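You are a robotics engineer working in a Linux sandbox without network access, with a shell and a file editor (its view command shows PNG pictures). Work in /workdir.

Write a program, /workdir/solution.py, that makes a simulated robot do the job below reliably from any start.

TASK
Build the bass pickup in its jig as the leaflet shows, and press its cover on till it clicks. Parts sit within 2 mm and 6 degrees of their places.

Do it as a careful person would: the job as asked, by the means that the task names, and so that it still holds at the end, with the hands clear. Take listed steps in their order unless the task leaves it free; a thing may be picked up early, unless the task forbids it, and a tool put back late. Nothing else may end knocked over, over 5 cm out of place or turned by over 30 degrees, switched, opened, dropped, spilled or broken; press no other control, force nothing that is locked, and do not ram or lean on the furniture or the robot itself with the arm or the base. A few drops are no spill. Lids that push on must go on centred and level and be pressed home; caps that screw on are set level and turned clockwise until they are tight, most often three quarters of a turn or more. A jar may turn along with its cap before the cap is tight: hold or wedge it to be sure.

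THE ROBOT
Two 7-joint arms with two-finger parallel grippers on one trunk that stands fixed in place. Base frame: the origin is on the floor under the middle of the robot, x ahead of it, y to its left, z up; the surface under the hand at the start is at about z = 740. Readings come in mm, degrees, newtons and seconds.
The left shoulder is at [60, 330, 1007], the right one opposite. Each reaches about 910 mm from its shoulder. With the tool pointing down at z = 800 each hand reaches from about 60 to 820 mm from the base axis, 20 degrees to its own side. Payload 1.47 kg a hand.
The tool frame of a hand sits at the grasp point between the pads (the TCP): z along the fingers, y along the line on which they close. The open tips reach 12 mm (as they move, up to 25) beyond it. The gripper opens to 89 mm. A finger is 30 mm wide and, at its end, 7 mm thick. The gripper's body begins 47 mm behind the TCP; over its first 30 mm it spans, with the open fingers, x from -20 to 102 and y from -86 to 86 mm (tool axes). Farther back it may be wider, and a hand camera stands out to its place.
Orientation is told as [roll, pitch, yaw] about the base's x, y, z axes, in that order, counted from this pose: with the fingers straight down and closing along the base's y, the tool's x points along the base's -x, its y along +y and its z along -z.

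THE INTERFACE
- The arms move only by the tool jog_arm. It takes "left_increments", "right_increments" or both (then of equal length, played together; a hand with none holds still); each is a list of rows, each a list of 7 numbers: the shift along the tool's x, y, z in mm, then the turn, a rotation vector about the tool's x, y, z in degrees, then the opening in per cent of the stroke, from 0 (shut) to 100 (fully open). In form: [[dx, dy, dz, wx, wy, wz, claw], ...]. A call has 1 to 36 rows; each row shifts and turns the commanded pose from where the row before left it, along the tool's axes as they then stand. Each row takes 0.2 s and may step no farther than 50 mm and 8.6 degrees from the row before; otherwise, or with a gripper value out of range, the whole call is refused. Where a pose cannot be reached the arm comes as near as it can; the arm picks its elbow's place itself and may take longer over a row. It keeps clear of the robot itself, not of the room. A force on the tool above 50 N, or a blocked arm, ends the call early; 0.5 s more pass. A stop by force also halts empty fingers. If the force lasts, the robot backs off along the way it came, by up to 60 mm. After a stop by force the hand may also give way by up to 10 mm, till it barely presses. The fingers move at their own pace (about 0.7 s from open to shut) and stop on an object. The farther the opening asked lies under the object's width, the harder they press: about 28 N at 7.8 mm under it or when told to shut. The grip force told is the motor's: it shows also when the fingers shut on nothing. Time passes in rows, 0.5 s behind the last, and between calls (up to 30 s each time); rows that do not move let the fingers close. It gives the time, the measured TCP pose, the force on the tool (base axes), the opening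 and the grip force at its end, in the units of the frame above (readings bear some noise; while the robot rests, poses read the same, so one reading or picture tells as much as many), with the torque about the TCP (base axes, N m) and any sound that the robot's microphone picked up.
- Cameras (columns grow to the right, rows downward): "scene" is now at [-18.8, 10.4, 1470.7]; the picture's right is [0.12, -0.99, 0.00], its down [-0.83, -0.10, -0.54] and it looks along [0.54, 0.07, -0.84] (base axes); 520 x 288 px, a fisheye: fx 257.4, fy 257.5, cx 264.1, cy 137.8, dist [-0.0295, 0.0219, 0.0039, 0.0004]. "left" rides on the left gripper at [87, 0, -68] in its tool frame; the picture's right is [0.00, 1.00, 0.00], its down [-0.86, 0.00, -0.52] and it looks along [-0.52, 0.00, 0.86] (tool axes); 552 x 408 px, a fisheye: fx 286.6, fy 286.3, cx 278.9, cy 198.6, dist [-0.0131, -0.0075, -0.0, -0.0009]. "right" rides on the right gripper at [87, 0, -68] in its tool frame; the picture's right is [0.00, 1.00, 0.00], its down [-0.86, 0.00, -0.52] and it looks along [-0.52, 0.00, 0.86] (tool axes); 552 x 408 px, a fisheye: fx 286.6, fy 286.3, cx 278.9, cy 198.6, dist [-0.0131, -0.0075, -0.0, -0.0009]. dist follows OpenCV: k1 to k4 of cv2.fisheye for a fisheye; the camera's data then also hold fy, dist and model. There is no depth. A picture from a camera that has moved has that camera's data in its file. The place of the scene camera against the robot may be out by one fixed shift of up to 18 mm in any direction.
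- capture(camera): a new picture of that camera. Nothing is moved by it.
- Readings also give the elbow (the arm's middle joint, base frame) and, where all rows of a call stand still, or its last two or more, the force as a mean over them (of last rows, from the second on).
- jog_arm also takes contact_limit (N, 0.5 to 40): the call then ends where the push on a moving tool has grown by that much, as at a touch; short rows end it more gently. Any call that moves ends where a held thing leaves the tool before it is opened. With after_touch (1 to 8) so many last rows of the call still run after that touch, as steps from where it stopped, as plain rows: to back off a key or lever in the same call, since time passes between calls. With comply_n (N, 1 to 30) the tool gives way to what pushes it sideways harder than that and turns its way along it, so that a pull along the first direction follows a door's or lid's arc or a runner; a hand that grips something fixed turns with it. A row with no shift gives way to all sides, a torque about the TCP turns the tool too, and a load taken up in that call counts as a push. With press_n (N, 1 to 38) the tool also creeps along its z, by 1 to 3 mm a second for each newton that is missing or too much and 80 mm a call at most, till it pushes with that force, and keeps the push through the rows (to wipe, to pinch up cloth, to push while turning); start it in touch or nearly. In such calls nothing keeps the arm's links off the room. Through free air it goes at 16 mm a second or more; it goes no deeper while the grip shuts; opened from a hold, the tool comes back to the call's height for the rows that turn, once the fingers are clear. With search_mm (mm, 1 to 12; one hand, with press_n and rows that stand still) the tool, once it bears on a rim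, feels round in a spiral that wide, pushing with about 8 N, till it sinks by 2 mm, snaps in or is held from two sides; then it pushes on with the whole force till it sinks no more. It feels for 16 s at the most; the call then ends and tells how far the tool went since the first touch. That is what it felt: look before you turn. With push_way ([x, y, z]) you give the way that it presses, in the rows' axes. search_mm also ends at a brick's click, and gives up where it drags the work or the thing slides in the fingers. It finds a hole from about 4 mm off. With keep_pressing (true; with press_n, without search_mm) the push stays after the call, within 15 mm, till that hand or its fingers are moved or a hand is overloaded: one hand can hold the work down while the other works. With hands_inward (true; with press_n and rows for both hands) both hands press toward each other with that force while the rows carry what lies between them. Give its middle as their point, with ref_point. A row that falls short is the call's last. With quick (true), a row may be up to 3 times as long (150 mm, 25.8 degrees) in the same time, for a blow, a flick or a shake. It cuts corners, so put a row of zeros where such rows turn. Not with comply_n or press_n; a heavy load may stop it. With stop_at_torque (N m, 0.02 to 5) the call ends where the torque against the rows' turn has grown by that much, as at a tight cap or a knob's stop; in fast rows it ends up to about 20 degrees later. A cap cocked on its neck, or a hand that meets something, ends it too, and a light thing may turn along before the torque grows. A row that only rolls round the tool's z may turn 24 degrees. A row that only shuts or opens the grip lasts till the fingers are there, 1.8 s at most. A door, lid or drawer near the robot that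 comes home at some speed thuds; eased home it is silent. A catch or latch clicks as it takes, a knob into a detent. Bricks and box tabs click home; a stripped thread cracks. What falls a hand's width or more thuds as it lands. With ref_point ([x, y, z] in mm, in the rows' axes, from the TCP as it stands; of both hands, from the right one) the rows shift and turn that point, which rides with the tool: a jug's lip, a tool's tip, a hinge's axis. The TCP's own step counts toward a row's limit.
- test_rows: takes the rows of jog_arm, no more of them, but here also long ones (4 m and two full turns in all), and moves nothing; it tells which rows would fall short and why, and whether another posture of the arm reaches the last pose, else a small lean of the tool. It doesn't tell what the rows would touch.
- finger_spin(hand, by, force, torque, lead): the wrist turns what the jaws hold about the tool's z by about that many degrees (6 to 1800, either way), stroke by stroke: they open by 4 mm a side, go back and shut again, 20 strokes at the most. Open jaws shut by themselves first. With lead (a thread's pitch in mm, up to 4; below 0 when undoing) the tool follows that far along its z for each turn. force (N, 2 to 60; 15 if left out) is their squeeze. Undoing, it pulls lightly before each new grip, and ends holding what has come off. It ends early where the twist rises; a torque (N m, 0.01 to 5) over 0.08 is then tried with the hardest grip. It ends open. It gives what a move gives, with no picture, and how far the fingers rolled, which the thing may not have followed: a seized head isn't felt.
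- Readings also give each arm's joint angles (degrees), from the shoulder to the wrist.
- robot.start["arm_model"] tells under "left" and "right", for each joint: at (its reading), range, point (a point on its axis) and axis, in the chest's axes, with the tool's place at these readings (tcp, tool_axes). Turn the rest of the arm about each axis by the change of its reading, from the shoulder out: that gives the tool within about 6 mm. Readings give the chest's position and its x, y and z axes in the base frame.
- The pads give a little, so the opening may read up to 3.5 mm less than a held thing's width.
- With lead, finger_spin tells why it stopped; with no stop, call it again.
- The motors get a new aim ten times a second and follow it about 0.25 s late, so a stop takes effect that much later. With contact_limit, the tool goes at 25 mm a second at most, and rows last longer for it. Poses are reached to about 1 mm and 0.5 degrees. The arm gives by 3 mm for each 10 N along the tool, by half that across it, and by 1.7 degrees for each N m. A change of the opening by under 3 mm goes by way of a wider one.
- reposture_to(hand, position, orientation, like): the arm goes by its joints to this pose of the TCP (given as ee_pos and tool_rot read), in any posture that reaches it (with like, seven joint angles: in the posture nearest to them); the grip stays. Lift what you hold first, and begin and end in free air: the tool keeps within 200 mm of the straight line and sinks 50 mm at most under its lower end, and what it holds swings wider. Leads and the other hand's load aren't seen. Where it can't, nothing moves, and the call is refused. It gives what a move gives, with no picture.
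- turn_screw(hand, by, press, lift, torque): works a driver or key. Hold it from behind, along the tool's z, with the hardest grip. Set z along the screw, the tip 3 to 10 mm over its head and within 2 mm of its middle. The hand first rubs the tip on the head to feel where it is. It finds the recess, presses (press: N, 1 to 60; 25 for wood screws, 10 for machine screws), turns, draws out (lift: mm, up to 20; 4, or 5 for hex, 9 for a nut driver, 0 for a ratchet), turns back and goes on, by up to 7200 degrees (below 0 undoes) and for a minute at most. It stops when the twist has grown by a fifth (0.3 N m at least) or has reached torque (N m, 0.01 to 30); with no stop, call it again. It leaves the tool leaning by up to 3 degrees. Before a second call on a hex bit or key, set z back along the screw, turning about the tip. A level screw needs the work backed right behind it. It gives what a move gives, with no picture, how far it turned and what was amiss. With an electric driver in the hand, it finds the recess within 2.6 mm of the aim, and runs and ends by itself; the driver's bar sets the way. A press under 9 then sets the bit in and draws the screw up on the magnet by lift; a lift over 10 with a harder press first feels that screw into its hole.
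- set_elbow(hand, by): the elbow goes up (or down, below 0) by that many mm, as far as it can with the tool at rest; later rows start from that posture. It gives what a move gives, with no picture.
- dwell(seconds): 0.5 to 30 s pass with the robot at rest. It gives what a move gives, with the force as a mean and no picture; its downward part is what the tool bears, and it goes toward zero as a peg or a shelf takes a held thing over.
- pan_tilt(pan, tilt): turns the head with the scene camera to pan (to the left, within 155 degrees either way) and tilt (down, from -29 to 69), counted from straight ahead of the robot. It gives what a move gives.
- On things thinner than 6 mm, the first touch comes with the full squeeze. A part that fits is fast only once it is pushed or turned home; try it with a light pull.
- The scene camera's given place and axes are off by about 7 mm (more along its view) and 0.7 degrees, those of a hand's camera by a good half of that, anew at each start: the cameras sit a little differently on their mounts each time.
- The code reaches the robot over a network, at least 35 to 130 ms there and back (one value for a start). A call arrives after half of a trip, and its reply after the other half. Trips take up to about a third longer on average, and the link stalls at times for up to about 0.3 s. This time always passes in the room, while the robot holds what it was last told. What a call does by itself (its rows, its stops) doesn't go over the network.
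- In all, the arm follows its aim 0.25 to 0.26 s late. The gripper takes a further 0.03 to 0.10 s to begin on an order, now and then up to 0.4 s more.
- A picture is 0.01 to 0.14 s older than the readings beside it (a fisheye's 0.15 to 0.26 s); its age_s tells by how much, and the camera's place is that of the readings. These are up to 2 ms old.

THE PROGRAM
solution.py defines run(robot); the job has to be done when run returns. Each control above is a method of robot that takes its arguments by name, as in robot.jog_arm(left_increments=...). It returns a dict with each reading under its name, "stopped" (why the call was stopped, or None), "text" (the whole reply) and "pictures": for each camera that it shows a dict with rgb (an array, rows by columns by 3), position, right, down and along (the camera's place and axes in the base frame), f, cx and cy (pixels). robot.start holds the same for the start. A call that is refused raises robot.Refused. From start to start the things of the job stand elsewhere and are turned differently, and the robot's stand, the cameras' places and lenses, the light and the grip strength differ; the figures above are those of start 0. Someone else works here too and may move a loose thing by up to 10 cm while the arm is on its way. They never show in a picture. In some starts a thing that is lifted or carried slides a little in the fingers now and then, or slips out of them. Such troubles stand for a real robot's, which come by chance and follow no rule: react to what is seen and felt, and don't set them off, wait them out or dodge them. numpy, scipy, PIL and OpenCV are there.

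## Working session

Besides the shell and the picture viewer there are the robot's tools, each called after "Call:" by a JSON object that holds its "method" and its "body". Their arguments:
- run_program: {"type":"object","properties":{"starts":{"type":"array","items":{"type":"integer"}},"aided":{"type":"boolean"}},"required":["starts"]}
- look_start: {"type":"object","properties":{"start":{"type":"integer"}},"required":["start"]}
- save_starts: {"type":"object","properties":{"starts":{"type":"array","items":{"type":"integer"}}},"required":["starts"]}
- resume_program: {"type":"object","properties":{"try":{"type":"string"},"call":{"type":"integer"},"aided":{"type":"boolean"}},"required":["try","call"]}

Start 0 reads:
time: 0.0
left_ee_pos: [380.9, 263.1, 1090.9]
left_tool_rot: [0.0, 0.0, 0.0]
left_wrist_force: [0.0, 0.2, 0.5]
left_torque: [0.0, 0.0, 0.04]
left_opening: 89.0
left_gripper_force: 0.1
left_joint angles: [59.1, -36.8, -32.7, 122.8, -18.9, 89.4, -147.9]
left_elbow: [12.4, 462.0, 1268.4]
right_ee_pos: [455.1, -83.5, 1005.6]
right_tool_rot: [0.0, 0.0, 0.0]
right_wrist_force: [-0.3, 0.1, 0.3]
right_torque: [0.01, -0.02, -0.03]
right_opening: 88.8
right_gripper_force: 0.0
right_joint angles: [26.3, -2.1, 5.5, 112.9, 0.2, 69.2, -148.3]
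right_elbow: [97.1, -307.5, 1301.6]
chest position: [-0.0, -0.0, 1007.1]
chest axes: [[1.0, 0.0004, 0.0], [-0.0004, 1.0, 0.0], [0.0, 0.0, 1.0]]
head pan, tilt: [7.1, 57.3]
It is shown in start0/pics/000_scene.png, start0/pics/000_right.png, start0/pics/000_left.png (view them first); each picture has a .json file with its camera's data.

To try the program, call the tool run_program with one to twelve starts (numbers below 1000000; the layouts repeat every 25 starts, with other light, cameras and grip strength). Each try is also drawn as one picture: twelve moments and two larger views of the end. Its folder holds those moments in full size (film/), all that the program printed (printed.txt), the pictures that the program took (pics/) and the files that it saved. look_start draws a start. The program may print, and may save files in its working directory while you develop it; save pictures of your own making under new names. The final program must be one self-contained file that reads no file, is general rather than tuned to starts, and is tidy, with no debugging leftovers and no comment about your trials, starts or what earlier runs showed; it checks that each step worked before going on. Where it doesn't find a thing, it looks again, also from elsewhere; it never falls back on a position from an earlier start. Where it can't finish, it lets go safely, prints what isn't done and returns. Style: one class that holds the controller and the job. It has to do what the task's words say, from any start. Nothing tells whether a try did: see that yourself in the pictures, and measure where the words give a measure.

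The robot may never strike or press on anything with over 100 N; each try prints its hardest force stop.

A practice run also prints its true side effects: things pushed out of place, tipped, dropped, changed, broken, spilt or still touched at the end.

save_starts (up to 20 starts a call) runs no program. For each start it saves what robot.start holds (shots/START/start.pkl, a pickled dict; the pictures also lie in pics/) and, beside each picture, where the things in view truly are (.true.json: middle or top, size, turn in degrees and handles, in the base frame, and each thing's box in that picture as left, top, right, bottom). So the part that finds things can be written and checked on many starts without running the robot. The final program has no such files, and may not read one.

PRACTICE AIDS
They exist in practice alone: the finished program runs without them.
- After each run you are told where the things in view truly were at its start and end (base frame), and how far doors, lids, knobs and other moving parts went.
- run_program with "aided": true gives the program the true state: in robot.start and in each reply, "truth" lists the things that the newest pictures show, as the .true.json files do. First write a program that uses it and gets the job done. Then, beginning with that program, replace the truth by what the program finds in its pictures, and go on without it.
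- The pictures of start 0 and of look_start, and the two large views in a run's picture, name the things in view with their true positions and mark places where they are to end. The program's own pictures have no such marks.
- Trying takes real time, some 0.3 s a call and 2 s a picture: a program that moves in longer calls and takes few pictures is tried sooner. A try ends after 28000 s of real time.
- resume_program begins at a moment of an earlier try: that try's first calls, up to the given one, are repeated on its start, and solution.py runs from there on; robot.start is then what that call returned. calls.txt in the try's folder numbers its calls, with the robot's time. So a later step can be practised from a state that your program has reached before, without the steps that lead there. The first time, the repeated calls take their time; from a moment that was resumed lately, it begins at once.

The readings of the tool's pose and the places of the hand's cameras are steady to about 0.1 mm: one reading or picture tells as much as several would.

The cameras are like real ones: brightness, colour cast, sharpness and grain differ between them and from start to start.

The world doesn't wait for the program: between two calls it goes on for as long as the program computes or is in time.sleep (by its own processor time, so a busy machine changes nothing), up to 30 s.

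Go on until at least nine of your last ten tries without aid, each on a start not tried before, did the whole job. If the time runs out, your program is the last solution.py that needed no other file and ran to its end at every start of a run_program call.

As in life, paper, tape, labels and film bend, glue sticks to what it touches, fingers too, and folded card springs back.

```bash
cd /workdir; ls -laR . | head -50; cat start0/pics/*.json
```

```text
.:
total 16
drwxr-xr-x  4 agent agent 4096 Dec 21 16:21 .
drwxr-xr-x 22 root  root  4096 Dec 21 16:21 ..
drwxr-xr-x  2 agent agent 4096 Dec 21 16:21 pics
drwxr-xr-x  3 agent agent 4096 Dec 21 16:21 start0

./pics:
total 8
drwxr-xr-x 2 agent agent 4096 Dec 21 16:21 .
drwxr-xr-x 4 agent agent 4096 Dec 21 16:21 ..

./start0:
total 12
drwxr-xr-x 3 agent agent 4096 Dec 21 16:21 .
drwxr-xr-x 4 agent agent 4096 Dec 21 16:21 ..
drwxr-xr-x 2 agent agent 4096 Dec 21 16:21 pics

./start0/pics:
total 788
drwxr-xr-x 2 agent agent   4096 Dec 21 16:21 .
drwxr-xr-x 3 agent agent   4096 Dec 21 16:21 ..
-rw-r--r-- 1 agent agent    270 Jan  1  1970 000_left.json
-rw-r--r-- 1 agent agent 285135 Jan  1  1970 000_left.png
-rw-r--r-- 1 agent agent    270 Jan  1  1970 000_right.json
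-rw-r--r-- 1 agent agent 290524 Jan  1  1970 000_right.png
-rw-r--r-- 1 agent agent    271 Jan  1  1970 000_scene.json
-rw-r--r-- 1 agent agent 207831 Jan  1  1970 000_scene.png
{"position": [295.1, 262.5, 1159.2], "right": [-0.0009, 1.0, -0.0002], "down": [0.8558, 0.0009, 0.5172], "along": [0.5172, 0.0003, -0.8558], "f": 286.6, "cx": 278.9, "cy": 198.6, "fy": 286.3, "dist": [-0.0131, -0.0075, -0.0, -0.0009], "model": "fisheye", "age_s": 0.206}{"position": [368.6, -83.9, 1073.1], "right": [-0.0009, 1.0, -0.0007], "down": [0.8559, 0.001, 0.5171], "along": [0.5171, -0.0002, -0.8559], "f": 286.6, "cx": 278.9, "cy": 198.6, "fy": 286.3, "dist": [-0.0131, -0.0075, -0.0, -0.0009], "model": "fisheye", "age_s": 0.178}{"position": [-18.8, 10.4, 1470.7], "right": [0.1247, -0.9922, 0.0], "down": [-0.8348, -0.1049, -0.5404], "along": [0.5362, 0.0674, -0.8414], "f": 257.4, "cx": 264.1, "cy": 137.8, "fy": 257.5, "dist": [-0.0295, 0.0219, 0.0039, 0.0004], "model": "fisheye", "age_s": 0.211}
```

View /workdir/start0/pics/000_scene.png

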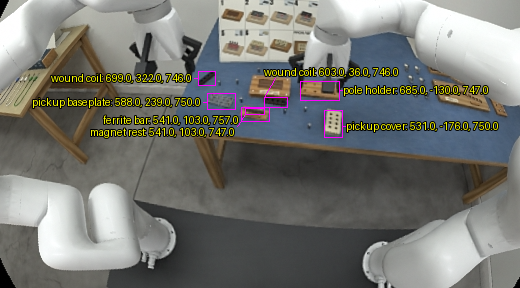

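View /workdir/start0/pics/000_right.png

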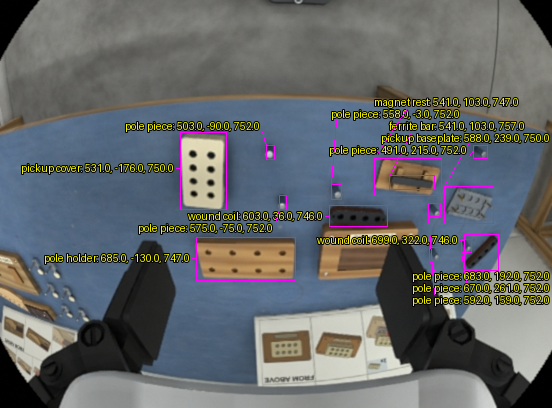

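View /workdir/start0/pics/000_left.png

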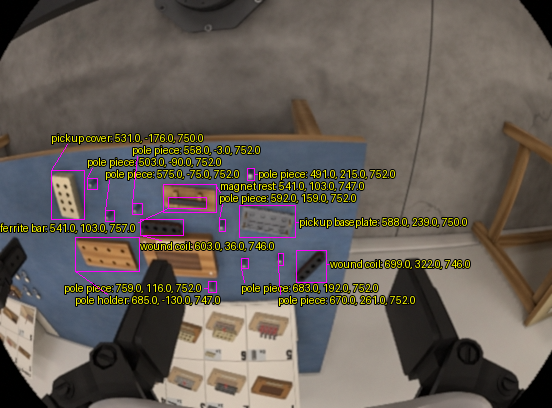

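Call:
{"method": "save_starts", "body": {"starts": [0,1,2,3,4,5,6,7,8,9,10,11]}}

```text
shots/0: start.pkl, pics/000_scene.true.json, pics/000_right.true.json, pics/000_left.true.json
shots/1: start.pkl, pics/000_scene.true.json, pics/000_right.true.json, pics/000_left.true.json
shots/2: start.pkl, pics/000_scene.true.json, pics/000_right.true.json, pics/000_left.true.json
shots/3: start.pkl, pics/000_scene.true.json, pics/000_right.true.json, pics/000_left.true.json
shots/4: start.pkl, pics/000_scene.true.json, pics/000_right.true.json, pics/000_left.true.json
shots/5: start.pkl, pics/000_scene.true.json, pics/000_right.true.json, pics/000_left.true.json
shots/6: start.pkl, pics/000_scene.true.json, pics/000_right.true.json, pics/000_left.true.json
shots/7: start.pkl, pics/000_scene.true.json, pics/000_right.true.json, pics/000_left.true.json
shots/8: start.pkl, pics/000_scene.true.json, pics/000_right.true.json, pics/000_left.true.json
shots/9: start.pkl, pics/000_scene.true.json, pics/000_right.true.json, pics/000_left.true.json
shots/10: start.pkl, pics/000_scene.true.json, pics/000_right.true.json, pics/000_left.true.json
shots/11: start.pkl, pics/000_scene.true.json, pics/000_right.true.json, pics/000_left.true.json
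```

```bash
cd /workdir; nproc; free -g; python3 -c "import cv2, scipy, numpy, sys; print(cv2.__version__, scipy.__version__, numpy.__version__, sys.version)"; pip list 2>/dev/null | head -50
```

```text
2
               total        used        free      shared  buff/cache   available
Mem:               3           0           3           0           0           3
Swap:              0           0           0
4.12.0 1.16.1 2.3.5 3.13.15 (main, Aug  5 2026, 12:25:43) [GCC 15.3.0]
```

```bash
cd /workdir; ls -R shots/0; for c in scene right left; do echo; echo $c; cat shots/0/pics/000_$c.true.json; done; python3 -c "
import pickle
d=pickle.load(open('shots/0/start.pkl','rb'))
for k,v in d.items():
    if k=='pictures':
        for c,p in v.items(): print(c,{a:(b if a!='rgb' else b.shape) for a,b in p.items()})
    else: print(k,repr(v))
"
```

```text
shots/0:
pics
start.pkl

shots/0/pics:
000_left.json
000_left.png
000_left.true.json
000_right.json
000_right.png
000_right.true.json
000_scene.json
000_scene.png
000_scene.true.json

scene
{"time_s": 0.0, "things": [{"name": "pickup baseplate", "centre": [588.0, 239.0, 750.0], "size": [92.0, 48.0, 21.0], "yaw": -102.0, "tilt": 0, "foot_top_z": [740.0, 761.0], "box": [207, 93, 235, 109]}, {"name": "ferrite bar", "centre": [541.0, 103.0, 757.0], "size": [68.0, 11.0, 6.0], "yaw": -96.0, "tilt": 0, "foot_top_z": [754.0, 760.0], "box": [245, 108, 264, 114]}, {"name": "wound coil", "centre": [603.0, 36.0, 746.0], "size": [86.0, 22.0, 13.0], "yaw": -95.0, "tilt": 0, "foot_top_z": [740.0, 753.0], "box": [264, 97, 287, 107]}, {"name": "wound coil", "centre": [699.0, 322.0, 746.0], "size": [86.0, 22.0, 13.0], "yaw": 147.0, "tilt": 0, "foot_top_z": [740.0, 753.0], "box": [198, 71, 215, 85]}, {"name": "pole piece", "centre": [491.0,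 215.0, 752.0], "size": [10.0, 10.0, 24.0], "yaw": 129.0, "tilt": 0, "foot_top_z": [740.0, 764.0]}, {"name": "pole piece", "centre": [683.0, 192.0, 752.0], "size": [10.0, 10.0, 24.0], "yaw": 156.0, "tilt": 0, "foot_top_z": [740.0, 764.0]}, {"name": "pole piece", "centre": [575.0, -75.0, 752.0], "size": [10.0, 10.0, 24.0], "yaw": 37.0, "tilt": 0, "foot_top_z": [740.0, 764.0]}, {"name": "pole piece", "centre": [759.0, 116.0, 752.0], "size": [10.0, 10.0, 24.0], "yaw": -86.0, "tilt": 0, "foot_top_z": [740.0, 764.0]}, {"name": "pole piece", "centre": [503.0, -90.0, 752.0], "size": [10.0, 10.0, 24.0], "yaw": 81.0, "tilt": 0, "foot_top_z": [740.0, 764.0]}, {"name": "pole piece", "centre": [670.0, 261.0, 752.0], "size": [10.0, 10.0, 24.0], "yaw": 5.0, "tilt": 0, "foot_top_z": [740.0, 764.0]}, {"name": "pole piece", "centre": [558.0, -3.0, 752.0], "size": [10.0, 10.0, 24.0], "yaw": 38.0, "tilt": 0, "foot_top_z": [740.0, 764.0]}, {"name": "pole piece", "centre": [592.0, 159.0, 752.0], "size": [10.0, 10.0, 24.0], "yaw": 64.0, "tilt": 0, "foot_top_z": [740.0, 764.0]}, {"name": "pickup cover", "centre": [531.0, -176.0, 750.0], "size": [97.0, 53.0, 20.0], "yaw": 173.0, "tilt": 0, "foot_top_z": [740.0, 760.0], "box": [324, 110, 342, 137]}, {"name": "magnet rest", "centre": [541.0, 103.0, 747.0], "size": [96.0, 44.0, 14.0], "yaw": -96.0, "tilt": 0, "foot_top_z": [740.0, 754.0], "box": [241, 107, 269, 121]}, {"name": "pole holder", "centre": [685.0, -130.0, 747.0], "size": [150.0, 76.0, 14.0], "yaw": -90.0, "tilt": 0, "foot_top_z": [740.0, 754.0], "box": [300, 81, 339, 100]}]}
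right
{"time_s": 0.0, "things": [{"name": "pickup baseplate", "centre": [588.0, 239.0, 750.0], "size": [92.0, 48.0, 21.0], "yaw": -102.0, "tilt": 0, "foot_top_z": [740.0, 761.0], "box": [444, 186, 493, 223]}, {"name": "ferrite bar", "centre": [541.0, 103.0, 757.0], "size": [68.0, 11.0, 6.0], "yaw": -96.0, "tilt": 0, "foot_top_z": [754.0, 760.0], "box": [389, 175, 434, 189]}, {"name": "wound coil", "centre": [603.0, 36.0, 746.0], "size": [86.0, 22.0, 13.0], "yaw": -95.0, "tilt": 0, "foot_top_z": [740.0, 753.0], "box": [329, 205, 387, 226]}, {"name": "wound coil", "centre": [699.0, 322.0, 746.0], "size": [86.0, 22.0, 13.0], "yaw": 147.0, "tilt": 0, "foot_top_z": [740.0, 753.0], "box": [464, 234, 498, 270]}, {"name": "pole piece", "centre": [491.0, 215.0, 752.0], "size": [10.0, 10.0, 24.0], "yaw": 129.0, "tilt": 0, "foot_top_z": [740.0, 764.0], "box": [473, 145, 487, 158]}, {"name": "pole piece", "centre": [683.0, 192.0, 752.0], "size": [10.0, 10.0, 24.0], "yaw": 156.0, "tilt": 0, "foot_top_z": [740.0, 764.0], "box": [429, 247, 439, 261]}, {"name": "pole piece", "centre": [575.0, -75.0, 752.0], "size": [10.0, 10.0, 24.0], "yaw": 37.0, "tilt": 0, "foot_top_z": [740.0, 764.0], "box": [279, 195, 286, 209]}, {"name": "pole piece", "centre": [759.0, 116.0, 752.0], "size": [10.0, 10.0, 24.0], "yaw": -86.0, "tilt": 0, "foot_top_z": [740.0, 764.0]}, {"name": "pole piece", "centre": [503.0, -90.0, 752.0], "size": [10.0, 10.0, 24.0], "yaw": 81.0, "tilt": 0, "foot_top_z": [740.0, 764.0], "box": [266, 145, 274, 159]}, {"name": "pole piece", "centre": [670.0, 261.0, 752.0], "size": [10.0, 10.0, 24.0], "yaw": 5.0, "tilt": 0, "foot_top_z": [740.0, 764.0], "box": [461, 239, 471, 252]}, {"name": "pole piece", "centre": [558.0, -3.0, 752.0], "size": [10.0, 10.0, 24.0], "yaw": 38.0, "tilt": 0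, "foot_top_z": [740.0, 764.0], "box": [331, 184, 341, 199]}, {"name": "pole piece", "centre": [592.0, 159.0, 752.0], "size": [10.0, 10.0, 24.0], "yaw": 64.0, "tilt": 0, "foot_top_z": [740.0, 764.0], "box": [428, 203, 440, 216]}, {"name": "pickup cover", "centre": [531.0, -176.0, 750.0], "size": [97.0, 53.0, 20.0], "yaw": 173.0, "tilt": 0, "foot_top_z": [740.0, 760.0], "box": [180, 132, 226, 209]}, {"name": "magnet rest", "centre": [541.0, 103.0, 747.0], "size": [96.0, 44.0, 14.0], "yaw": -96.0, "tilt": 0, "foot_top_z": [740.0, 754.0], "box": [374, 158, 441, 195]}, {"name": "pole holder", "centre": [685.0, -130.0, 747.0], "size": [150.0, 76.0, 14.0], "yaw": -90.0, "tilt": 0, "foot_top_z": [740.0, 754.0], "box": [196, 237, 295, 280]}]}
left
{"time_s": 0.0, "things": [{"name": "pickup baseplate", "centre": [588.0, 239.0, 750.0], "size": [92.0, 48.0, 21.0], "yaw": -102.0, "tilt": 0, "foot_top_z": [740.0, 761.0], "box": [239, 205, 295, 237]}, {"name": "ferrite bar", "centre": [541.0, 103.0, 757.0], "size": [68.0, 11.0, 6.0], "yaw": -96.0, "tilt": 0, "foot_top_z": [754.0, 760.0], "box": [168, 197, 206, 208]}, {"name": "wound coil", "centre": [603.0, 36.0, 746.0], "size": [86.0, 22.0, 13.0], "yaw": -95.0, "tilt": 0, "foot_top_z": [740.0, 753.0], "box": [140, 219, 183, 235]}, {"name": "wound coil", "centre": [699.0, 322.0, 746.0], "size": [86.0, 22.0, 13.0], "yaw": 147.0, "tilt": 0, "foot_top_z": [740.0, 753.0], "box": [296, 250, 326, 282]}, {"name": "pole piece", "centre": [491.0, 215.0, 752.0], "size": [10.0, 10.0, 24.0], "yaw": 129.0, "tilt": 0, "foot_top_z": [740.0, 764.0], "box": [247, 168, 254, 180]}, {"name": "pole piece", "centre": [683.0, 192.0, 752.0], "size": [10.0, 10.0, 24.0], "yaw": 156.0, "tilt": 0, "foot_top_z": [740.0, 764.0], "box": [241, 258, 248, 268]}, {"name":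 "pole piece", "centre": [575.0, -75.0, 752.0], "size": [10.0, 10.0, 24.0], "yaw": 37.0, "tilt": 0, "foot_top_z": [740.0, 764.0], "box": [105, 210, 114, 221]}, {"name": "pole piece", "centre": [759.0, 116.0, 752.0], "size": [10.0, 10.0, 24.0], "yaw": -86.0, "tilt": 0, "foot_top_z": [740.0, 764.0], "box": [208, 281, 216, 292]}, {"name": "pole piece", "centre": [503.0, -90.0, 752.0], "size": [10.0, 10.0, 24.0], "yaw": 81.0, "tilt": 0, "foot_top_z": [740.0, 764.0], "box": [87, 178, 97, 189]}, {"name": "pole piece", "centre": [670.0, 261.0, 752.0], "size": [10.0, 10.0, 24.0], "yaw": 5.0, "tilt": 0, "foot_top_z": [740.0, 764.0], "box": [278, 253, 283, 265]}, {"name": "pole piece", "centre": [558.0, -3.0, 752.0], "size": [10.0, 10.0, 24.0], "yaw": 38.0, "tilt": 0, "foot_top_z": [740.0, 764.0], "box": [132, 203, 142, 214]}, {"name": "pole piece", "centre": [592.0, 159.0, 752.0], "size": [10.0, 10.0, 24.0], "yaw": 64.0, "tilt": 0, "foot_top_z": [740.0, 764.0], "box": [219, 219, 225, 231]}, {"name": "pickup cover", "centre": [531.0, -176.0, 750.0], "size": [97.0, 53.0, 20.0], "yaw": 173.0, "tilt": 0, "foot_top_z": [740.0, 760.0], "box": [51, 170, 84, 219]}, {"name": "magnet rest", "centre": [541.0, 103.0, 747.0], "size": [96.0, 44.0, 14.0], "yaw": -96.0, "tilt": 0, "foot_top_z": [740.0, 754.0], "box": [163, 184, 216, 212]}, {"name": "pole holder", "centre": [685.0, -130.0, 747.0], "size": [150.0, 76.0, 14.0], "yaw": -90.0, "tilt": 0, "foot_top_z": [740.0, 754.0], "box": [75, 237, 139, 271]}]}stopped None
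text 'time: 0.0\nleft_ee_pos: [380.9, 263.1, 1090.9]\nleft_tool_rot: [0.0, 0.0, 0.0]\nleft_wrist_force: [0.0, 0.2, 0.5]\nleft_torque: [0.0, 0.0, 0.04]\nleft_opening: 89.0\nleft_gripper_force: 0.1\nleft_joint angles: [59.1, -36.8, -32.7, 122.8, -18.9, 89.4, -147.9]\nleft_elbow: [12.4, 462.0, 1268.4]\nright_ee_pos: [455.1, -83.5, 1005.6]\nright_tool_rot: [0.0, 0.0, 0.0]\nright_wrist_force: [-0.3, 0.1, 0.3]\nright_torque: [0.01, -0.02, -0.03]\nright_opening: 88.8\nright_gripper_force: 0.0\nright_joint angles: [26.3, -2.1, 5.5, 112.9, 0.2, 69.2, -148.3]\nright_elbow: [97.1, -307.5, 1301.6]\nchest position: [-0.0, -0.0, 1007.1]\nchest axes: [[1.0, 0.0004, 0.0], [-0.0004, 1.0, 0.0], [0.0, 0.0, 1.0]]\nhead pan, tilt: [7.1, 57.3]'
time 0.0
left_ee_pos [380.9, 263.1, 1090.9]
left_tool_rot [0.0, 0.0, 0.0]
left_wrist_force [0.0, 0.2, 0.5]
left_torque [0.0, 0.0, 0.04]
left_opening 89.0
left_gripper_force 0.1
left_joint angles [59.1, -36.8, -32.7, 122.8, -18.9, 89.4, -147.9]
left_elbow [12.4, 462.0, 1268.4]
right_ee_pos [455.1, -83.5, 1005.6]
right_tool_rot [0.0, 0.0, 0.0]
right_wrist_force [-0.3, 0.1, 0.3]
right_torque [0.01, -0.02, -0.03]
right_opening 88.8
right_gripper_force 0.0
right_joint angles [26.3, -2.1, 5.5, 112.9, 0.2, 69.2, -148.3]
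right_elbow [97.1, -307.5, 1301.6]
chest position [-0.0, -0.0, 1007.1]
chest axes [[1.0, 0.0004, 0.0], [-0.0004, 1.0, 0.0], [0.0, 0.0, 1.0]]
head pan, tilt [7.1, 57.3]
scene {'position': array([ -18.8,   10.4, 1470.7]), 'right': array([ 0.1247, -0.9922,  0.    ]), 'down': array([-0.8348, -0.1049, -0.5404]), 'along': array([ 0.5362,  0.0674, -0.8414]), 'f': 257.4, 'cx': 264.1, 'cy': 137.8, 'fy': 257.5, 'dist': array([-0.0295,  0.0219,  0.0039,  0.0004]), 'model': 'fisheye', 'age_s': 0.211, 'rgb': (288, 520, 3)}
right {'position': array([ 368.6,  -83.9, 1073.1]), 'right': array([-9.e-04,  1.e+00, -7.e-04]), 'down': array([0.8559, 0.001 , 0.5171]), 'along': array([ 5.171e-01, -2.000e-04, -8.559e-01]), 'f': 286.6, 'cx': 278.9, 'cy': 198.6, 'fy': 286.3, 'dist': array([-0.0131, -0.0075, -0.    , -0.0009]), 'model': 'fisheye', 'age_s': 0.178, 'rgb': (408, 552, 3)}
left {'position': array([ 295.1,  262.5, 1159.2]), 'right': array([-9.e-04,  1.e+00, -2.e-04]), 'down': array([0.8558, 0.0009, 0.5172]), 'along': array([ 5.172e-01,  3.000e-04, -8.558e-01]), 'f': 286.6, 'cx': 278.9, 'cy': 198.6, 'fy': 286.3, 'dist': array([-0.0131, -0.0075, -0.    , -0.0009]), 'model': 'fisheye', 'age_s': 0.206, 'rgb': (408, 552, 3)}
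arm_model {'left': {'at': [59.12, -36.77, -32.69, 122.82, -18.86, 89.38, -147.85], 'range': [[-175.0, 175.0], [-116.0, 118.0], [-175.0, 175.0], [-3.0, 181.0], [-175.0, 175.0], [-95.0, 178.0], [-175.0, 175.0]], 'point': [[60.0, 330.0, 0.0], [60.0, 330.0, 0.0], [-30.0, 480.5, 234.7], [12.5, 464.7, 261.2], [316.5, 303.4, 330.8], [316.5, 303.4, 330.8], [380.9, 262.9, 233.8]], 'axis': [[0.0, 0.0, -1.0], [0.8582, 0.5133, 0.0], [0.3073, -0.5138, -0.801], [0.5003, 0.8033, -0.3233], [-0.8468, 0.5318, 0.0108], [0.5318, 0.8469, -0.0001], [0.0001, 0.0001, 1.0]], 'slides': [False, False, False, False, False, False, False], 'tcp': [380.9, 262.9, 84.0], 'tool_axes': [[-1.0, -0.0004, 0.0001], [-0.0004, 1.0, -0.0001], [-0.0001, -0.0001, -1.0]]}, 'right': {'at': [26.32, -2.07, 5.52, 112.9, 0.21, 69.17, -148.26], 'range': [[-175.0, 175.0], [-116.0, 118.0], [-175.0, 175.0], [-3.0, 181.0], [-175.0, 175.0], [-95.0, 178.0], [-175.0, 175.0]], 'point': [[60.0, -330.0, 0.0], [60.0, -330.0, 0.0], [50.5, -334.7, 292.8], [95.1, -307.0, 294.7], [390.5, -123.8, 245.3], [390.5, -123.8, 245.3], [455.2, -83.8, 148.3]], 'axis': [[0.0, 0.0, 1.0], [-0.4434, 0.8963, 0.0], [-0.0324, -0.016, 0.9993], [-0.5275, 0.8496, -0.0035], [0.7947, 0.4919, -0.3557], [-0.5264, 0.8503, 0.0], [-0.0001, -0.0001, -1.0]], 'slides': [False, False, False, False, False, False, False], 'tcp': [455.2, -83.8, -1.5], 'tool_axes': [[-1.0, -0.0004, 0.0001], [-0.0004, 1.0, -0.0001], [-0.0001, -0.0001, -1.0]]}}
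```

```bash
cd /workdir; mkdir -p v; python3 -c "
from PIL import Image
W=Image.new('RGB',(520*3,288*4))
for i in range(12):
    W.paste(Image.open(f'shots/{i}/pics/000_scene.png'),((i%3)*520,(i//3)*288))
W.save('v/scenes.png')
Image.open('shots/0/pics/000_right.png').resize((1656,1224),Image.LANCZOS).rotate(180).save('v/r0.png')
"
python3 - <<'E'
import json,pickle
for i in range(12):
    t=json.load(open(f'/workdir/shots/{i}/pics/000_scene.true.json'))['things']
    d=pickle.load(open(f'/workdir/shots/{i}/start.pkl','rb'))
    print(i,d['left_ee_pos'],d['right_ee_pos'],d['left_tool_rot'],d['right_tool_rot'],d['head pan, tilt'],d['chest position'])
    for x in t: print('   ',x['name'],x['centre'],x['size'],x['yaw'],x['tilt'])
E
```

```text
0 [380.9, 263.1, 1090.9] [455.1, -83.5, 1005.6] [0.0, 0.0, 0.0] [0.0, 0.0, 0.0] [7.1, 57.3] [-0.0, -0.0, 1007.1]
    pickup baseplate [588.0, 239.0, 750.0] [92.0, 48.0, 21.0] -102.0 0
    ferrite bar [541.0, 103.0, 757.0] [68.0, 11.0, 6.0] -96.0 0
    wound coil [603.0, 36.0, 746.0] [86.0, 22.0, 13.0] -95.0 0
    wound coil [699.0, 322.0, 746.0] [86.0, 22.0, 13.0] 147.0 0
    pole piece [491.0, 215.0, 752.0] [10.0, 10.0, 24.0] 129.0 0
    pole piece [683.0, 192.0, 752.0] [10.0, 10.0, 24.0] 156.0 0
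    pole piece [575.0, -75.0, 752.0] [10.0, 10.0, 24.0] 37.0 0
    pole piece [759.0, 116.0, 752.0] [10.0, 10.0, 24.0] -86.0 0
    pole piece [503.0, -90.0, 752.0] [10.0, 10.0, 24.0] 81.0 0
    pole piece [670.0, 261.0, 752.0] [10.0, 10.0, 24.0] 5.0 0
    pole piece [558.0, -3.0, 752.0] [10.0, 10.0, 24.0] 38.0 0
    pole piece [592.0, 159.0, 752.0] [10.0, 10.0, 24.0] 64.0 0
    pickup cover [531.0, -176.0, 750.0] [97.0, 53.0, 20.0] 173.0 0
    magnet rest [541.0, 103.0, 747.0] [96.0, 44.0, 14.0] -96.0 0
    pole holder [685.0, -130.0, 747.0] [150.0, 76.0, 14.0] -90.0 0
1 [427.3, 177.7, 1044.2] [409.9, -215.2, 1081.3] [0.0, 0.0, 0.0] [0.0, 0.0, 0.0] [9.5, 56.9] [-0.0, -0.1, 1006.9]
    pickup baseplate [536.0, 199.0, 750.0] [92.0, 48.0, 21.0] -108.0 0
    ferrite bar [515.0, -15.0, 757.0] [68.0, 11.0, 6.0] -90.0 0
    wound coil [599.0, 104.0, 746.0] [86.0, 22.0, 13.0] 18.0 0
    wound coil [702.0, 105.0, 746.0] [86.0, 22.0, 13.0] -91.0 0
    pole piece [691.0, -394.0, 752.0] [10.0, 10.0, 24.0] -159.0 0
    pole piece [726.0, -375.0, 752.0] [10.0, 10.0, 24.0] -150.0 0
    pole piece [766.0, -276.0, 752.0] [10.0, 10.0, 24.0] 74.0 0
    pole piece [606.0, -268.0, 752.0] [10.0, 10.0, 24.0] -78.0 0
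    pole piece [600.0, 43.0, 752.0] [10.0, 10.0, 24.0] 117.0 0
    pole piece [766.0, -186.0, 752.0] [10.0, 10.0, 24.0] -128.0 0
    pole piece [747.0, -72.0, 752.0] [10.0, 10.0, 24.0] -82.0 0
    pole piece [505.0, -360.0, 752.0] [10.0, 10.0, 24.0] -45.0 0
    pickup cover [515.0, -147.0, 750.0] [97.0, 53.0, 20.0] -14.0 0
    magnet rest [515.0, -15.0, 747.0] [96.0, 44.0, 14.0] -90.0 0
    pole holder [685.0, -230.0, 747.0] [150.0, 76.0, 14.0] -90.0 0
2 [414.7, 205.5, 1051.1] [440.3, -142.9, 1003.6] [0.0, 0.0, 0.0] [0.0, 0.0, 0.0] [-6.8, 52.9] [0.1, 0.1, 1006.9]
    pickup baseplate [446.0, 225.0, 751.0] [92.0, 48.0, 21.0] -139.0 0
    ferrite bar [459.0, 71.0, 757.0] [68.0, 11.0, 6.0] -105.0 0
    wound coil [621.0, 312.0, 746.0] [86.0, 22.0, 13.0] 33.0 0
    wound coil [636.0, 205.0, 746.0] [86.0, 22.0, 13.0] 55.0 0
    pole piece [509.0, -151.0, 752.0] [10.0, 10.0, 24.0] -92.0 0
    pole piece [421.0, -22.0, 752.0] [10.0, 10.0, 24.0] 12.0 0
    pole piece [642.0, -77.0, 752.0] [10.0, 10.0, 24.0] 169.0 0
    pole piece [675.0, 88.0, 752.0] [10.0, 10.0, 24.0] 153.0 0
    pole piece [366.0, 147.0, 752.0] [10.0, 10.0, 24.0] -79.0 0
    pole piece [749.0, -172.0, 752.0] [10.0, 10.0, 24.0] -42.0 0
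    pole piece [457.0, -48.0, 752.0] [10.0, 10.0, 24.0] 25.0 0
    pole piece [616.0, -239.0, 752.0] [10.0, 10.0, 24.0] 37.0 0
    pickup cover [416.0, -166.0, 750.0] [97.0, 53.0, 20.0] -46.0 0
    pole holder [585.0, -130.0, 747.0] [150.0, 76.0, 14.0] -90.0 0
    magnet rest [459.0, 71.0, 747.0] [96.0, 44.0, 14.0] -105.0 0
3 [463.7, 223.3, 999.8] [429.3, -172.9, 1012.0] [0.0, 0.0, 0.1] [0.0, 0.0, 0.0] [17.5, 34.0] [-0.1, 0.0, 1006.9]
    pickup baseplate [518.0, 202.0, 750.0] [92.0, 48.0, 21.0] 65.0 0
    ferrite bar [441.0, 34.0, 757.0] [68.0, 11.0, 6.0] -95.0 0
    wound coil [661.0, 234.0, 746.0] [86.0, 22.0, 13.0] 36.0 0
    wound coil [651.0, 141.0, 746.0] [86.0, 22.0, 13.0] 168.0 0
    pole piece [506.0, 6.0, 752.0] [10.0, 10.0, 24.0] 168.0 0
    pole piece [474.0, -198.0, 752.0] [10.0, 10.0, 24.0] 3.0 0
    pole piece [582.0, -362.0, 752.0] [10.0, 10.0, 24.0] -102.0 0
    pole piece [697.0, -75.0, 752.0] [10.0, 10.0, 24.0] -63.0 0
    pole piece [569.0, -188.0, 752.0] [10.0, 10.0, 24.0] -179.0 0
    pole piece [543.0, 122.0, 752.0] [10.0, 10.0, 24.0] 62.0 0
    pole piece [524.0, -185.0, 752.0] [10.0, 10.0, 24.0] -74.0 0
    pickup cover [502.0, -103.0, 750.0] [97.0, 53.0, 20.0] -126.0 0
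    magnet rest [441.0, 34.0, 747.0] [96.0, 44.0, 14.0] -95.0 0
    pole holder [635.0, -180.0, 747.0] [150.0, 76.0, 14.0] -90.0 0
4 [448.1, 116.5, 1057.0] [408.3, -218.0, 1038.8] [0.0, 0.0, 0.0] [0.0, 0.0, 0.0] [-3.6, 46.9] [0.1, 0.1, 1007.0]
    pickup baseplate [508.0, 157.0, 751.0] [92.0, 48.0, 21.0] -170.0 0
    ferrite bar [517.0, -23.0, 757.0] [68.0, 11.0, 6.0] -96.0 0
    wound coil [617.0, 221.0, 746.0] [86.0, 22.0, 13.0] 131.0 0
    wound coil [740.0, 186.0, 746.0] [86.0, 22.0, 13.0] -146.0 0
    pole piece [587.0, 18.0, 752.0] [10.0, 10.0, 24.0] 63.0 0
    pole piece [592.0, 111.0, 752.0] [10.0, 10.0, 24.0] -75.0 0
    pole piece [602.0, -303.0, 752.0] [10.0, 10.0, 24.0] -123.0 0
    pole piece [632.0, -303.0, 752.0] [10.0, 10.0, 24.0] 95.0 0
    pole piece [496.0, 67.0, 752.0] [10.0, 10.0, 24.0] 124.0 0
    pole piece [582.0, -264.0, 752.0] [10.0, 10.0, 24.0] 27.0 0
    pole piece [521.0, -222.0, 752.0] [10.0, 10.0, 24.0] -114.0 0
    pole piece [451.0, -79.0, 752.0] [10.0, 10.0, 24.0] 68.0 0
    pickup cover [570.0, -142.0, 750.0] [97.0, 53.0, 20.0] -143.0 0
    magnet rest [517.0, -23.0, 747.0] [96.0, 44.0, 14.0] -96.0 0
    pole holder [685.0, -180.0, 747.0] [150.0, 76.0, 14.0] -90.0 0
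5 [421.1, 192.0, 1032.0] [429.8, -172.3, 1046.0] [0.0, 0.0, 0.0] [0.0, -0.1, 0.0] [27.5, 61.8] [-0.2, 0.1, 1006.9]
    pickup baseplate [461.0, 280.0, 750.0] [92.0, 48.0, 21.0] 66.0 0
    ferrite bar [464.0, 36.0, 757.0] [68.0, 11.0, 6.0] -89.0 0
    wound coil [546.0, 7.0, 746.0] [86.0, 22.0, 13.0] 101.0 0
    wound coil [515.0, 171.0, 746.0] [86.0, 22.0, 13.0] 153.0 0
    pole piece [551.0, -90.0, 752.0] [10.0, 10.0, 24.0] 75.0 0
    pole piece [444.0, -73.0, 752.0] [10.0, 10.0, 24.0] -171.0 0
    pole piece [531.0, -118.0, 752.0] [10.0, 10.0, 24.0] -20.0 0
    pole piece [615.0, -241.0, 752.0] [10.0, 10.0, 24.0] -62.0 0
    pole piece [505.0, 115.0, 752.0] [10.0, 10.0, 24.0] 55.0 0
    pole piece [742.0, -193.0, 752.0] [10.0, 10.0, 24.0] 35.0 0
    pole piece [706.0, -99.0, 752.0] [10.0, 10.0, 24.0] 30.0 0
    pole piece [670.0, -227.0, 752.0] [10.0, 10.0, 24.0] 21.0 0
    pickup cover [542.0, -229.0, 750.0] [97.0, 53.0, 20.0] -93.0 0
    magnet rest [464.0, 36.0, 747.0] [96.0, 44.0, 14.0] -89.0 0
    pole holder [635.0, -130.0, 747.0] [150.0, 76.0, 14.0] -90.0 0
6 [408.5, 217.5, 1046.1] [414.0, -207.3, 1067.5] [0.0, 0.0, 0.0] [0.0, 0.0, 0.0] [-12.3, 62.0] [0.1, 0.1, 1007.1]
    pickup baseplate [615.0, 140.0, 751.0] [92.0, 48.0, 21.0] -7.0 0
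    ferrite bar [508.0, 78.0, 757.0] [68.0, 11.0, 6.0] -109.0 0
    wound coil [433.0, -33.0, 746.0] [86.0, 22.0, 13.0] 90.0 0
    wound coil [478.0, 182.0, 746.0] [86.0, 22.0, 13.0] -157.0 0
    pole piece [732.0, -7.0, 752.0] [10.0, 10.0, 24.0] -39.0 0
    pole piece [728.0, -163.0, 752.0] [10.0, 10.0, 24.0] -136.0 0
    pole piece [741.0, -55.0, 752.0] [10.0, 10.0, 24.0] -85.0 0
    pole piece [541.0, -60.0, 752.0] [10.0, 10.0, 24.0] -109.0 0
    pole piece [733.0, 31.0, 752.0] [10.0, 10.0, 24.0] -101.0 0
    pole piece [738.0, -117.0, 752.0] [10.0, 10.0, 24.0] -11.0 0
    pole piece [740.0, -316.0, 752.0] [10.0, 10.0, 24.0] -132.0 0
    pickup cover [520.0, -129.0, 750.0] [97.0, 53.0, 20.0] -158.0 0
    magnet rest [508.0, 78.0, 747.0] [96.0, 44.0, 14.0] -109.0 0
    pole holder [635.0, -180.0, 747.0] [150.0, 76.0, 14.0] -90.0 0
7 [427.4, 177.3, 1010.6] [449.4, -110.9, 990.7] [0.0, 0.0, 0.0] [0.0, 0.0, 0.0] [13.1, 38.5] [-0.1, 0.1, 1007.0]
    pickup baseplate [421.0, 377.0, 750.0] [92.0, 48.0, 21.0] 120.0 0
    ferrite bar [471.0, 85.0, 757.0] [68.0, 11.0, 6.0] -83.0 0
    wound coil [536.0, 277.0, 746.0] [86.0, 22.0, 13.0] 161.0 0
    wound coil [456.0, 222.0, 746.0] [86.0, 22.0, 13.0] 100.0 0
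    pole piece [469.0, -29.0, 752.0] [10.0, 10.0, 24.0] 4.0 0
    pole piece [547.0, 23.0, 752.0] [10.0, 10.0, 24.0] -122.0 0
    pole piece [662.0, -147.0, 752.0] [10.0, 10.0, 24.0] -28.0 0
    pole piece [641.0, -230.0, 752.0] [10.0, 10.0, 24.0] 33.0 0
    pole piece [502.0, -120.0, 752.0] [10.0, 10.0, 24.0] 23.0 0
    pole piece [399.0, 36.0, 752.0] [10.0, 10.0, 24.0] -151.0 0
    pole piece [661.0, -38.0, 752.0] [10.0, 10.0, 24.0] -101.0 0
    pickup cover [428.0, -178.0, 750.0] [97.0, 53.0, 20.0] 84.0 0
    pole holder [585.0, -80.0, 747.0] [150.0, 76.0, 14.0] -90.0 0
    magnet rest [471.0, 85.0, 747.0] [96.0, 44.0, 14.0] -83.0 0
    leaflet [802.0, 101.0, 873.0] [420.0, 193.0, 265.0] -94.0 0
8 [422.6, 188.7, 1018.2] [574.5, -236.5, 986.1] [0.0, 0.0, 0.0] [0.0, 0.0, 0.0] [-5.9, 42.2] [-0.1, 0.0, 1007.0]
    pickup baseplate [554.0, 264.0, 750.0] [92.0, 48.0, 21.0] -83.0 0
    ferrite bar [535.0, -11.0, 757.0] [68.0, 11.0, 6.0] -63.0 0
    wound coil [649.0, 157.0, 746.0] [86.0, 22.0, 13.0] 67.0 0
    wound coil [501.0, 129.0, 746.0] [86.0, 22.0, 13.0] -83.0 0
    pole piece [548.0, -309.0, 752.0] [10.0, 10.0, 24.0] -95.0 0
    pole piece [607.0, -107.0, 752.0] [10.0, 10.0, 24.0] 53.0 0
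    pole piece [464.0, -25.0, 752.0] [10.0, 10.0, 24.0] 9.0 0
    pole piece [562.0, 63.0, 752.0] [10.0, 10.0, 24.0] 9.0 0
    pole piece [753.0, -119.0, 752.0] [10.0, 10.0, 24.0] 107.0 0
    pole piece [763.0, 129.0, 752.0] [10.0, 10.0, 24.0] 9.0 0
    pole piece [556.0, 105.0, 752.0] [10.0, 10.0, 24.0] 79.0 0
    pole piece [669.0, -329.0, 752.0] [10.0, 10.0, 24.0] -74.0 0
    pickup cover [519.0, -158.0, 750.0] [97.0, 53.0, 20.0] -92.0 0
    pole holder [685.0, -180.0, 747.0] [150.0, 76.0, 14.0] -90.0 0
    magnet rest [535.0, -11.0, 747.0] [96.0, 44.0, 14.0] -63.0 0
    leaflet [921.0, -81.0, 873.0] [420.0, 193.0, 265.0] -87.0 0
9 [460.8, 227.2, 1078.5] [434.2, -159.6, 1000.4] [0.0, 0.0, 0.0] [0.0, 0.0, 0.0] [-22.4, 50.5] [-0.1, 0.0, 1007.0]
    pickup baseplate [763.0, 191.0, 751.0] [92.0, 48.0, 21.0] 95.0 0
    ferrite bar [541.0, 116.0, 757.0] [68.0, 11.0, 6.0] -88.0 0
    wound coil [552.0, 224.0, 746.0] [86.0, 22.0, 13.0] -63.0 0
    wound coil [678.0, 325.0, 746.0] [86.0, 22.0, 13.0] 13.0 0
    pole piece [616.0, -40.0, 752.0] [10.0, 10.0, 24.0] -25.0 0
    pole piece [698.0, -210.0, 752.0] [10.0, 10.0, 24.0] 152.0 0
    pole piece [577.0, -125.0, 752.0] [10.0, 10.0, 24.0] -109.0 0
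    pole piece [476.0, 66.0, 752.0] [10.0, 10.0, 24.0] -150.0 0
    pole piece [737.0, 99.0, 752.0] [10.0, 10.0, 24.0] 177.0 0
    pole piece [527.0, -106.0, 752.0] [10.0, 10.0, 24.0] -122.0 0
    pole piece [595.0, 97.0, 752.0] [10.0, 10.0, 24.0] -7.0 0
    pole piece [613.0, 62.0, 752.0] [10.0, 10.0, 24.0] -104.0 0
    pickup cover [518.0, -13.0, 750.0] [97.0, 53.0, 20.0] 110.0 0
    magnet rest [541.0, 116.0, 747.0] [96.0, 44.0, 14.0] -88.0 0
    pole holder [685.0, -80.0, 747.0] [150.0, 76.0, 14.0] -90.0 0
10 [479.1, 236.3, 1011.8] [425.6, -182.4, 1043.3] [0.0, -0.1, 0.1] [0.0, -0.1, 0.0] [-6.5, 52.5] [0.1, -0.1, 1007.0]
    pickup baseplate [559.0, 263.0, 751.0] [92.0, 48.0, 21.0] 144.0 0
    ferrite bar [531.0, 22.0, 757.0] [68.0, 11.0, 6.0] -95.0 0
    wound coil [707.0, 356.0, 746.0] [86.0, 22.0, 13.0] -163.0 0
    wound coil [546.0, 144.0, 746.0] [86.0, 22.0, 13.0] -174.0 0
    pole piece [464.0, 176.0, 752.0] [10.0, 10.0, 24.0] 99.0 0
    pole piece [618.0, -139.0, 752.0] [10.0, 10.0, 24.0] -58.0 0
    pole piece [581.0, 24.0, 752.0] [10.0, 10.0, 24.0] 171.0 0
    pole piece [612.0, -96.0, 752.0] [10.0, 10.0, 24.0] -108.0 0
    pole piece [592.0, -32.0, 752.0] [10.0, 10.0, 24.0] -16.0 0
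    pole piece [750.0, -27.0, 752.0] [10.0, 10.0, 24.0] -65.0 0
    pole piece [503.0, -57.0, 752.0] [10.0, 10.0, 24.0] 152.0 0
    pole piece [755.0, 87.0, 752.0] [10.0, 10.0, 24.0] -55.0 0
    pickup cover [537.0, -184.0, 750.0] [97.0, 53.0, 20.0] 94.0 0
    magnet rest [531.0, 22.0, 747.0] [96.0, 44.0, 14.0] -95.0 0
    pole holder [685.0, -130.0, 747.0] [150.0, 76.0, 14.0] -90.0 0
11 [454.5, 87.1, 1005.4] [546.1, -359.9, 1042.5] [0.0, 0.0, 0.0] [0.0, -0.1, 0.1] [3.0, 44.4] [-0.1, -0.0, 1006.7]
    pickup baseplate [492.0, 27.0, 750.0] [92.0, 48.0, 21.0] -95.0 0
    ferrite bar [522.0, -136.0, 757.0] [68.0, 11.0, 6.0] -93.0 0
    wound coil [521.0, 174.0, 746.0] [86.0, 22.0, 13.0] -112.0 0
    wound coil [710.0, 201.0, 746.0] [86.0, 22.0, 13.0] 62.0 0
    pole piece [711.0, -407.0, 752.0] [10.0, 10.0, 24.0] -52.0 0
    pole piece [508.0, -55.0, 752.0] [10.0, 10.0, 24.0] -111.0 0
    pole piece [541.0, -271.0, 752.0] [10.0, 10.0, 24.0] -80.0 0
    pole piece [471.0, -168.0, 752.0] [10.0, 10.0, 24.0] 160.0 0
    pole piece [564.0, 85.0, 752.0] [10.0, 10.0, 24.0] 124.0 0
    pole piece [645.0, 56.0, 752.0] [10.0, 10.0, 24.0] 65.0 0
    pole piece [503.0, -272.0, 752.0] [10.0, 10.0, 24.0] 159.0 0
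    pole piece [718.0, -4.0, 752.0] [10.0, 10.0, 24.0] 100.0 0
    pickup cover [534.0, -370.0, 750.0] [97.0, 53.0, 20.0] 175.0 0
    pole holder [635.0, -230.0, 747.0] [150.0, 76.0, 14.0] -90.0 0
    magnet rest [522.0, -136.0, 747.0] [96.0, 44.0, 14.0] -93.0 0
```

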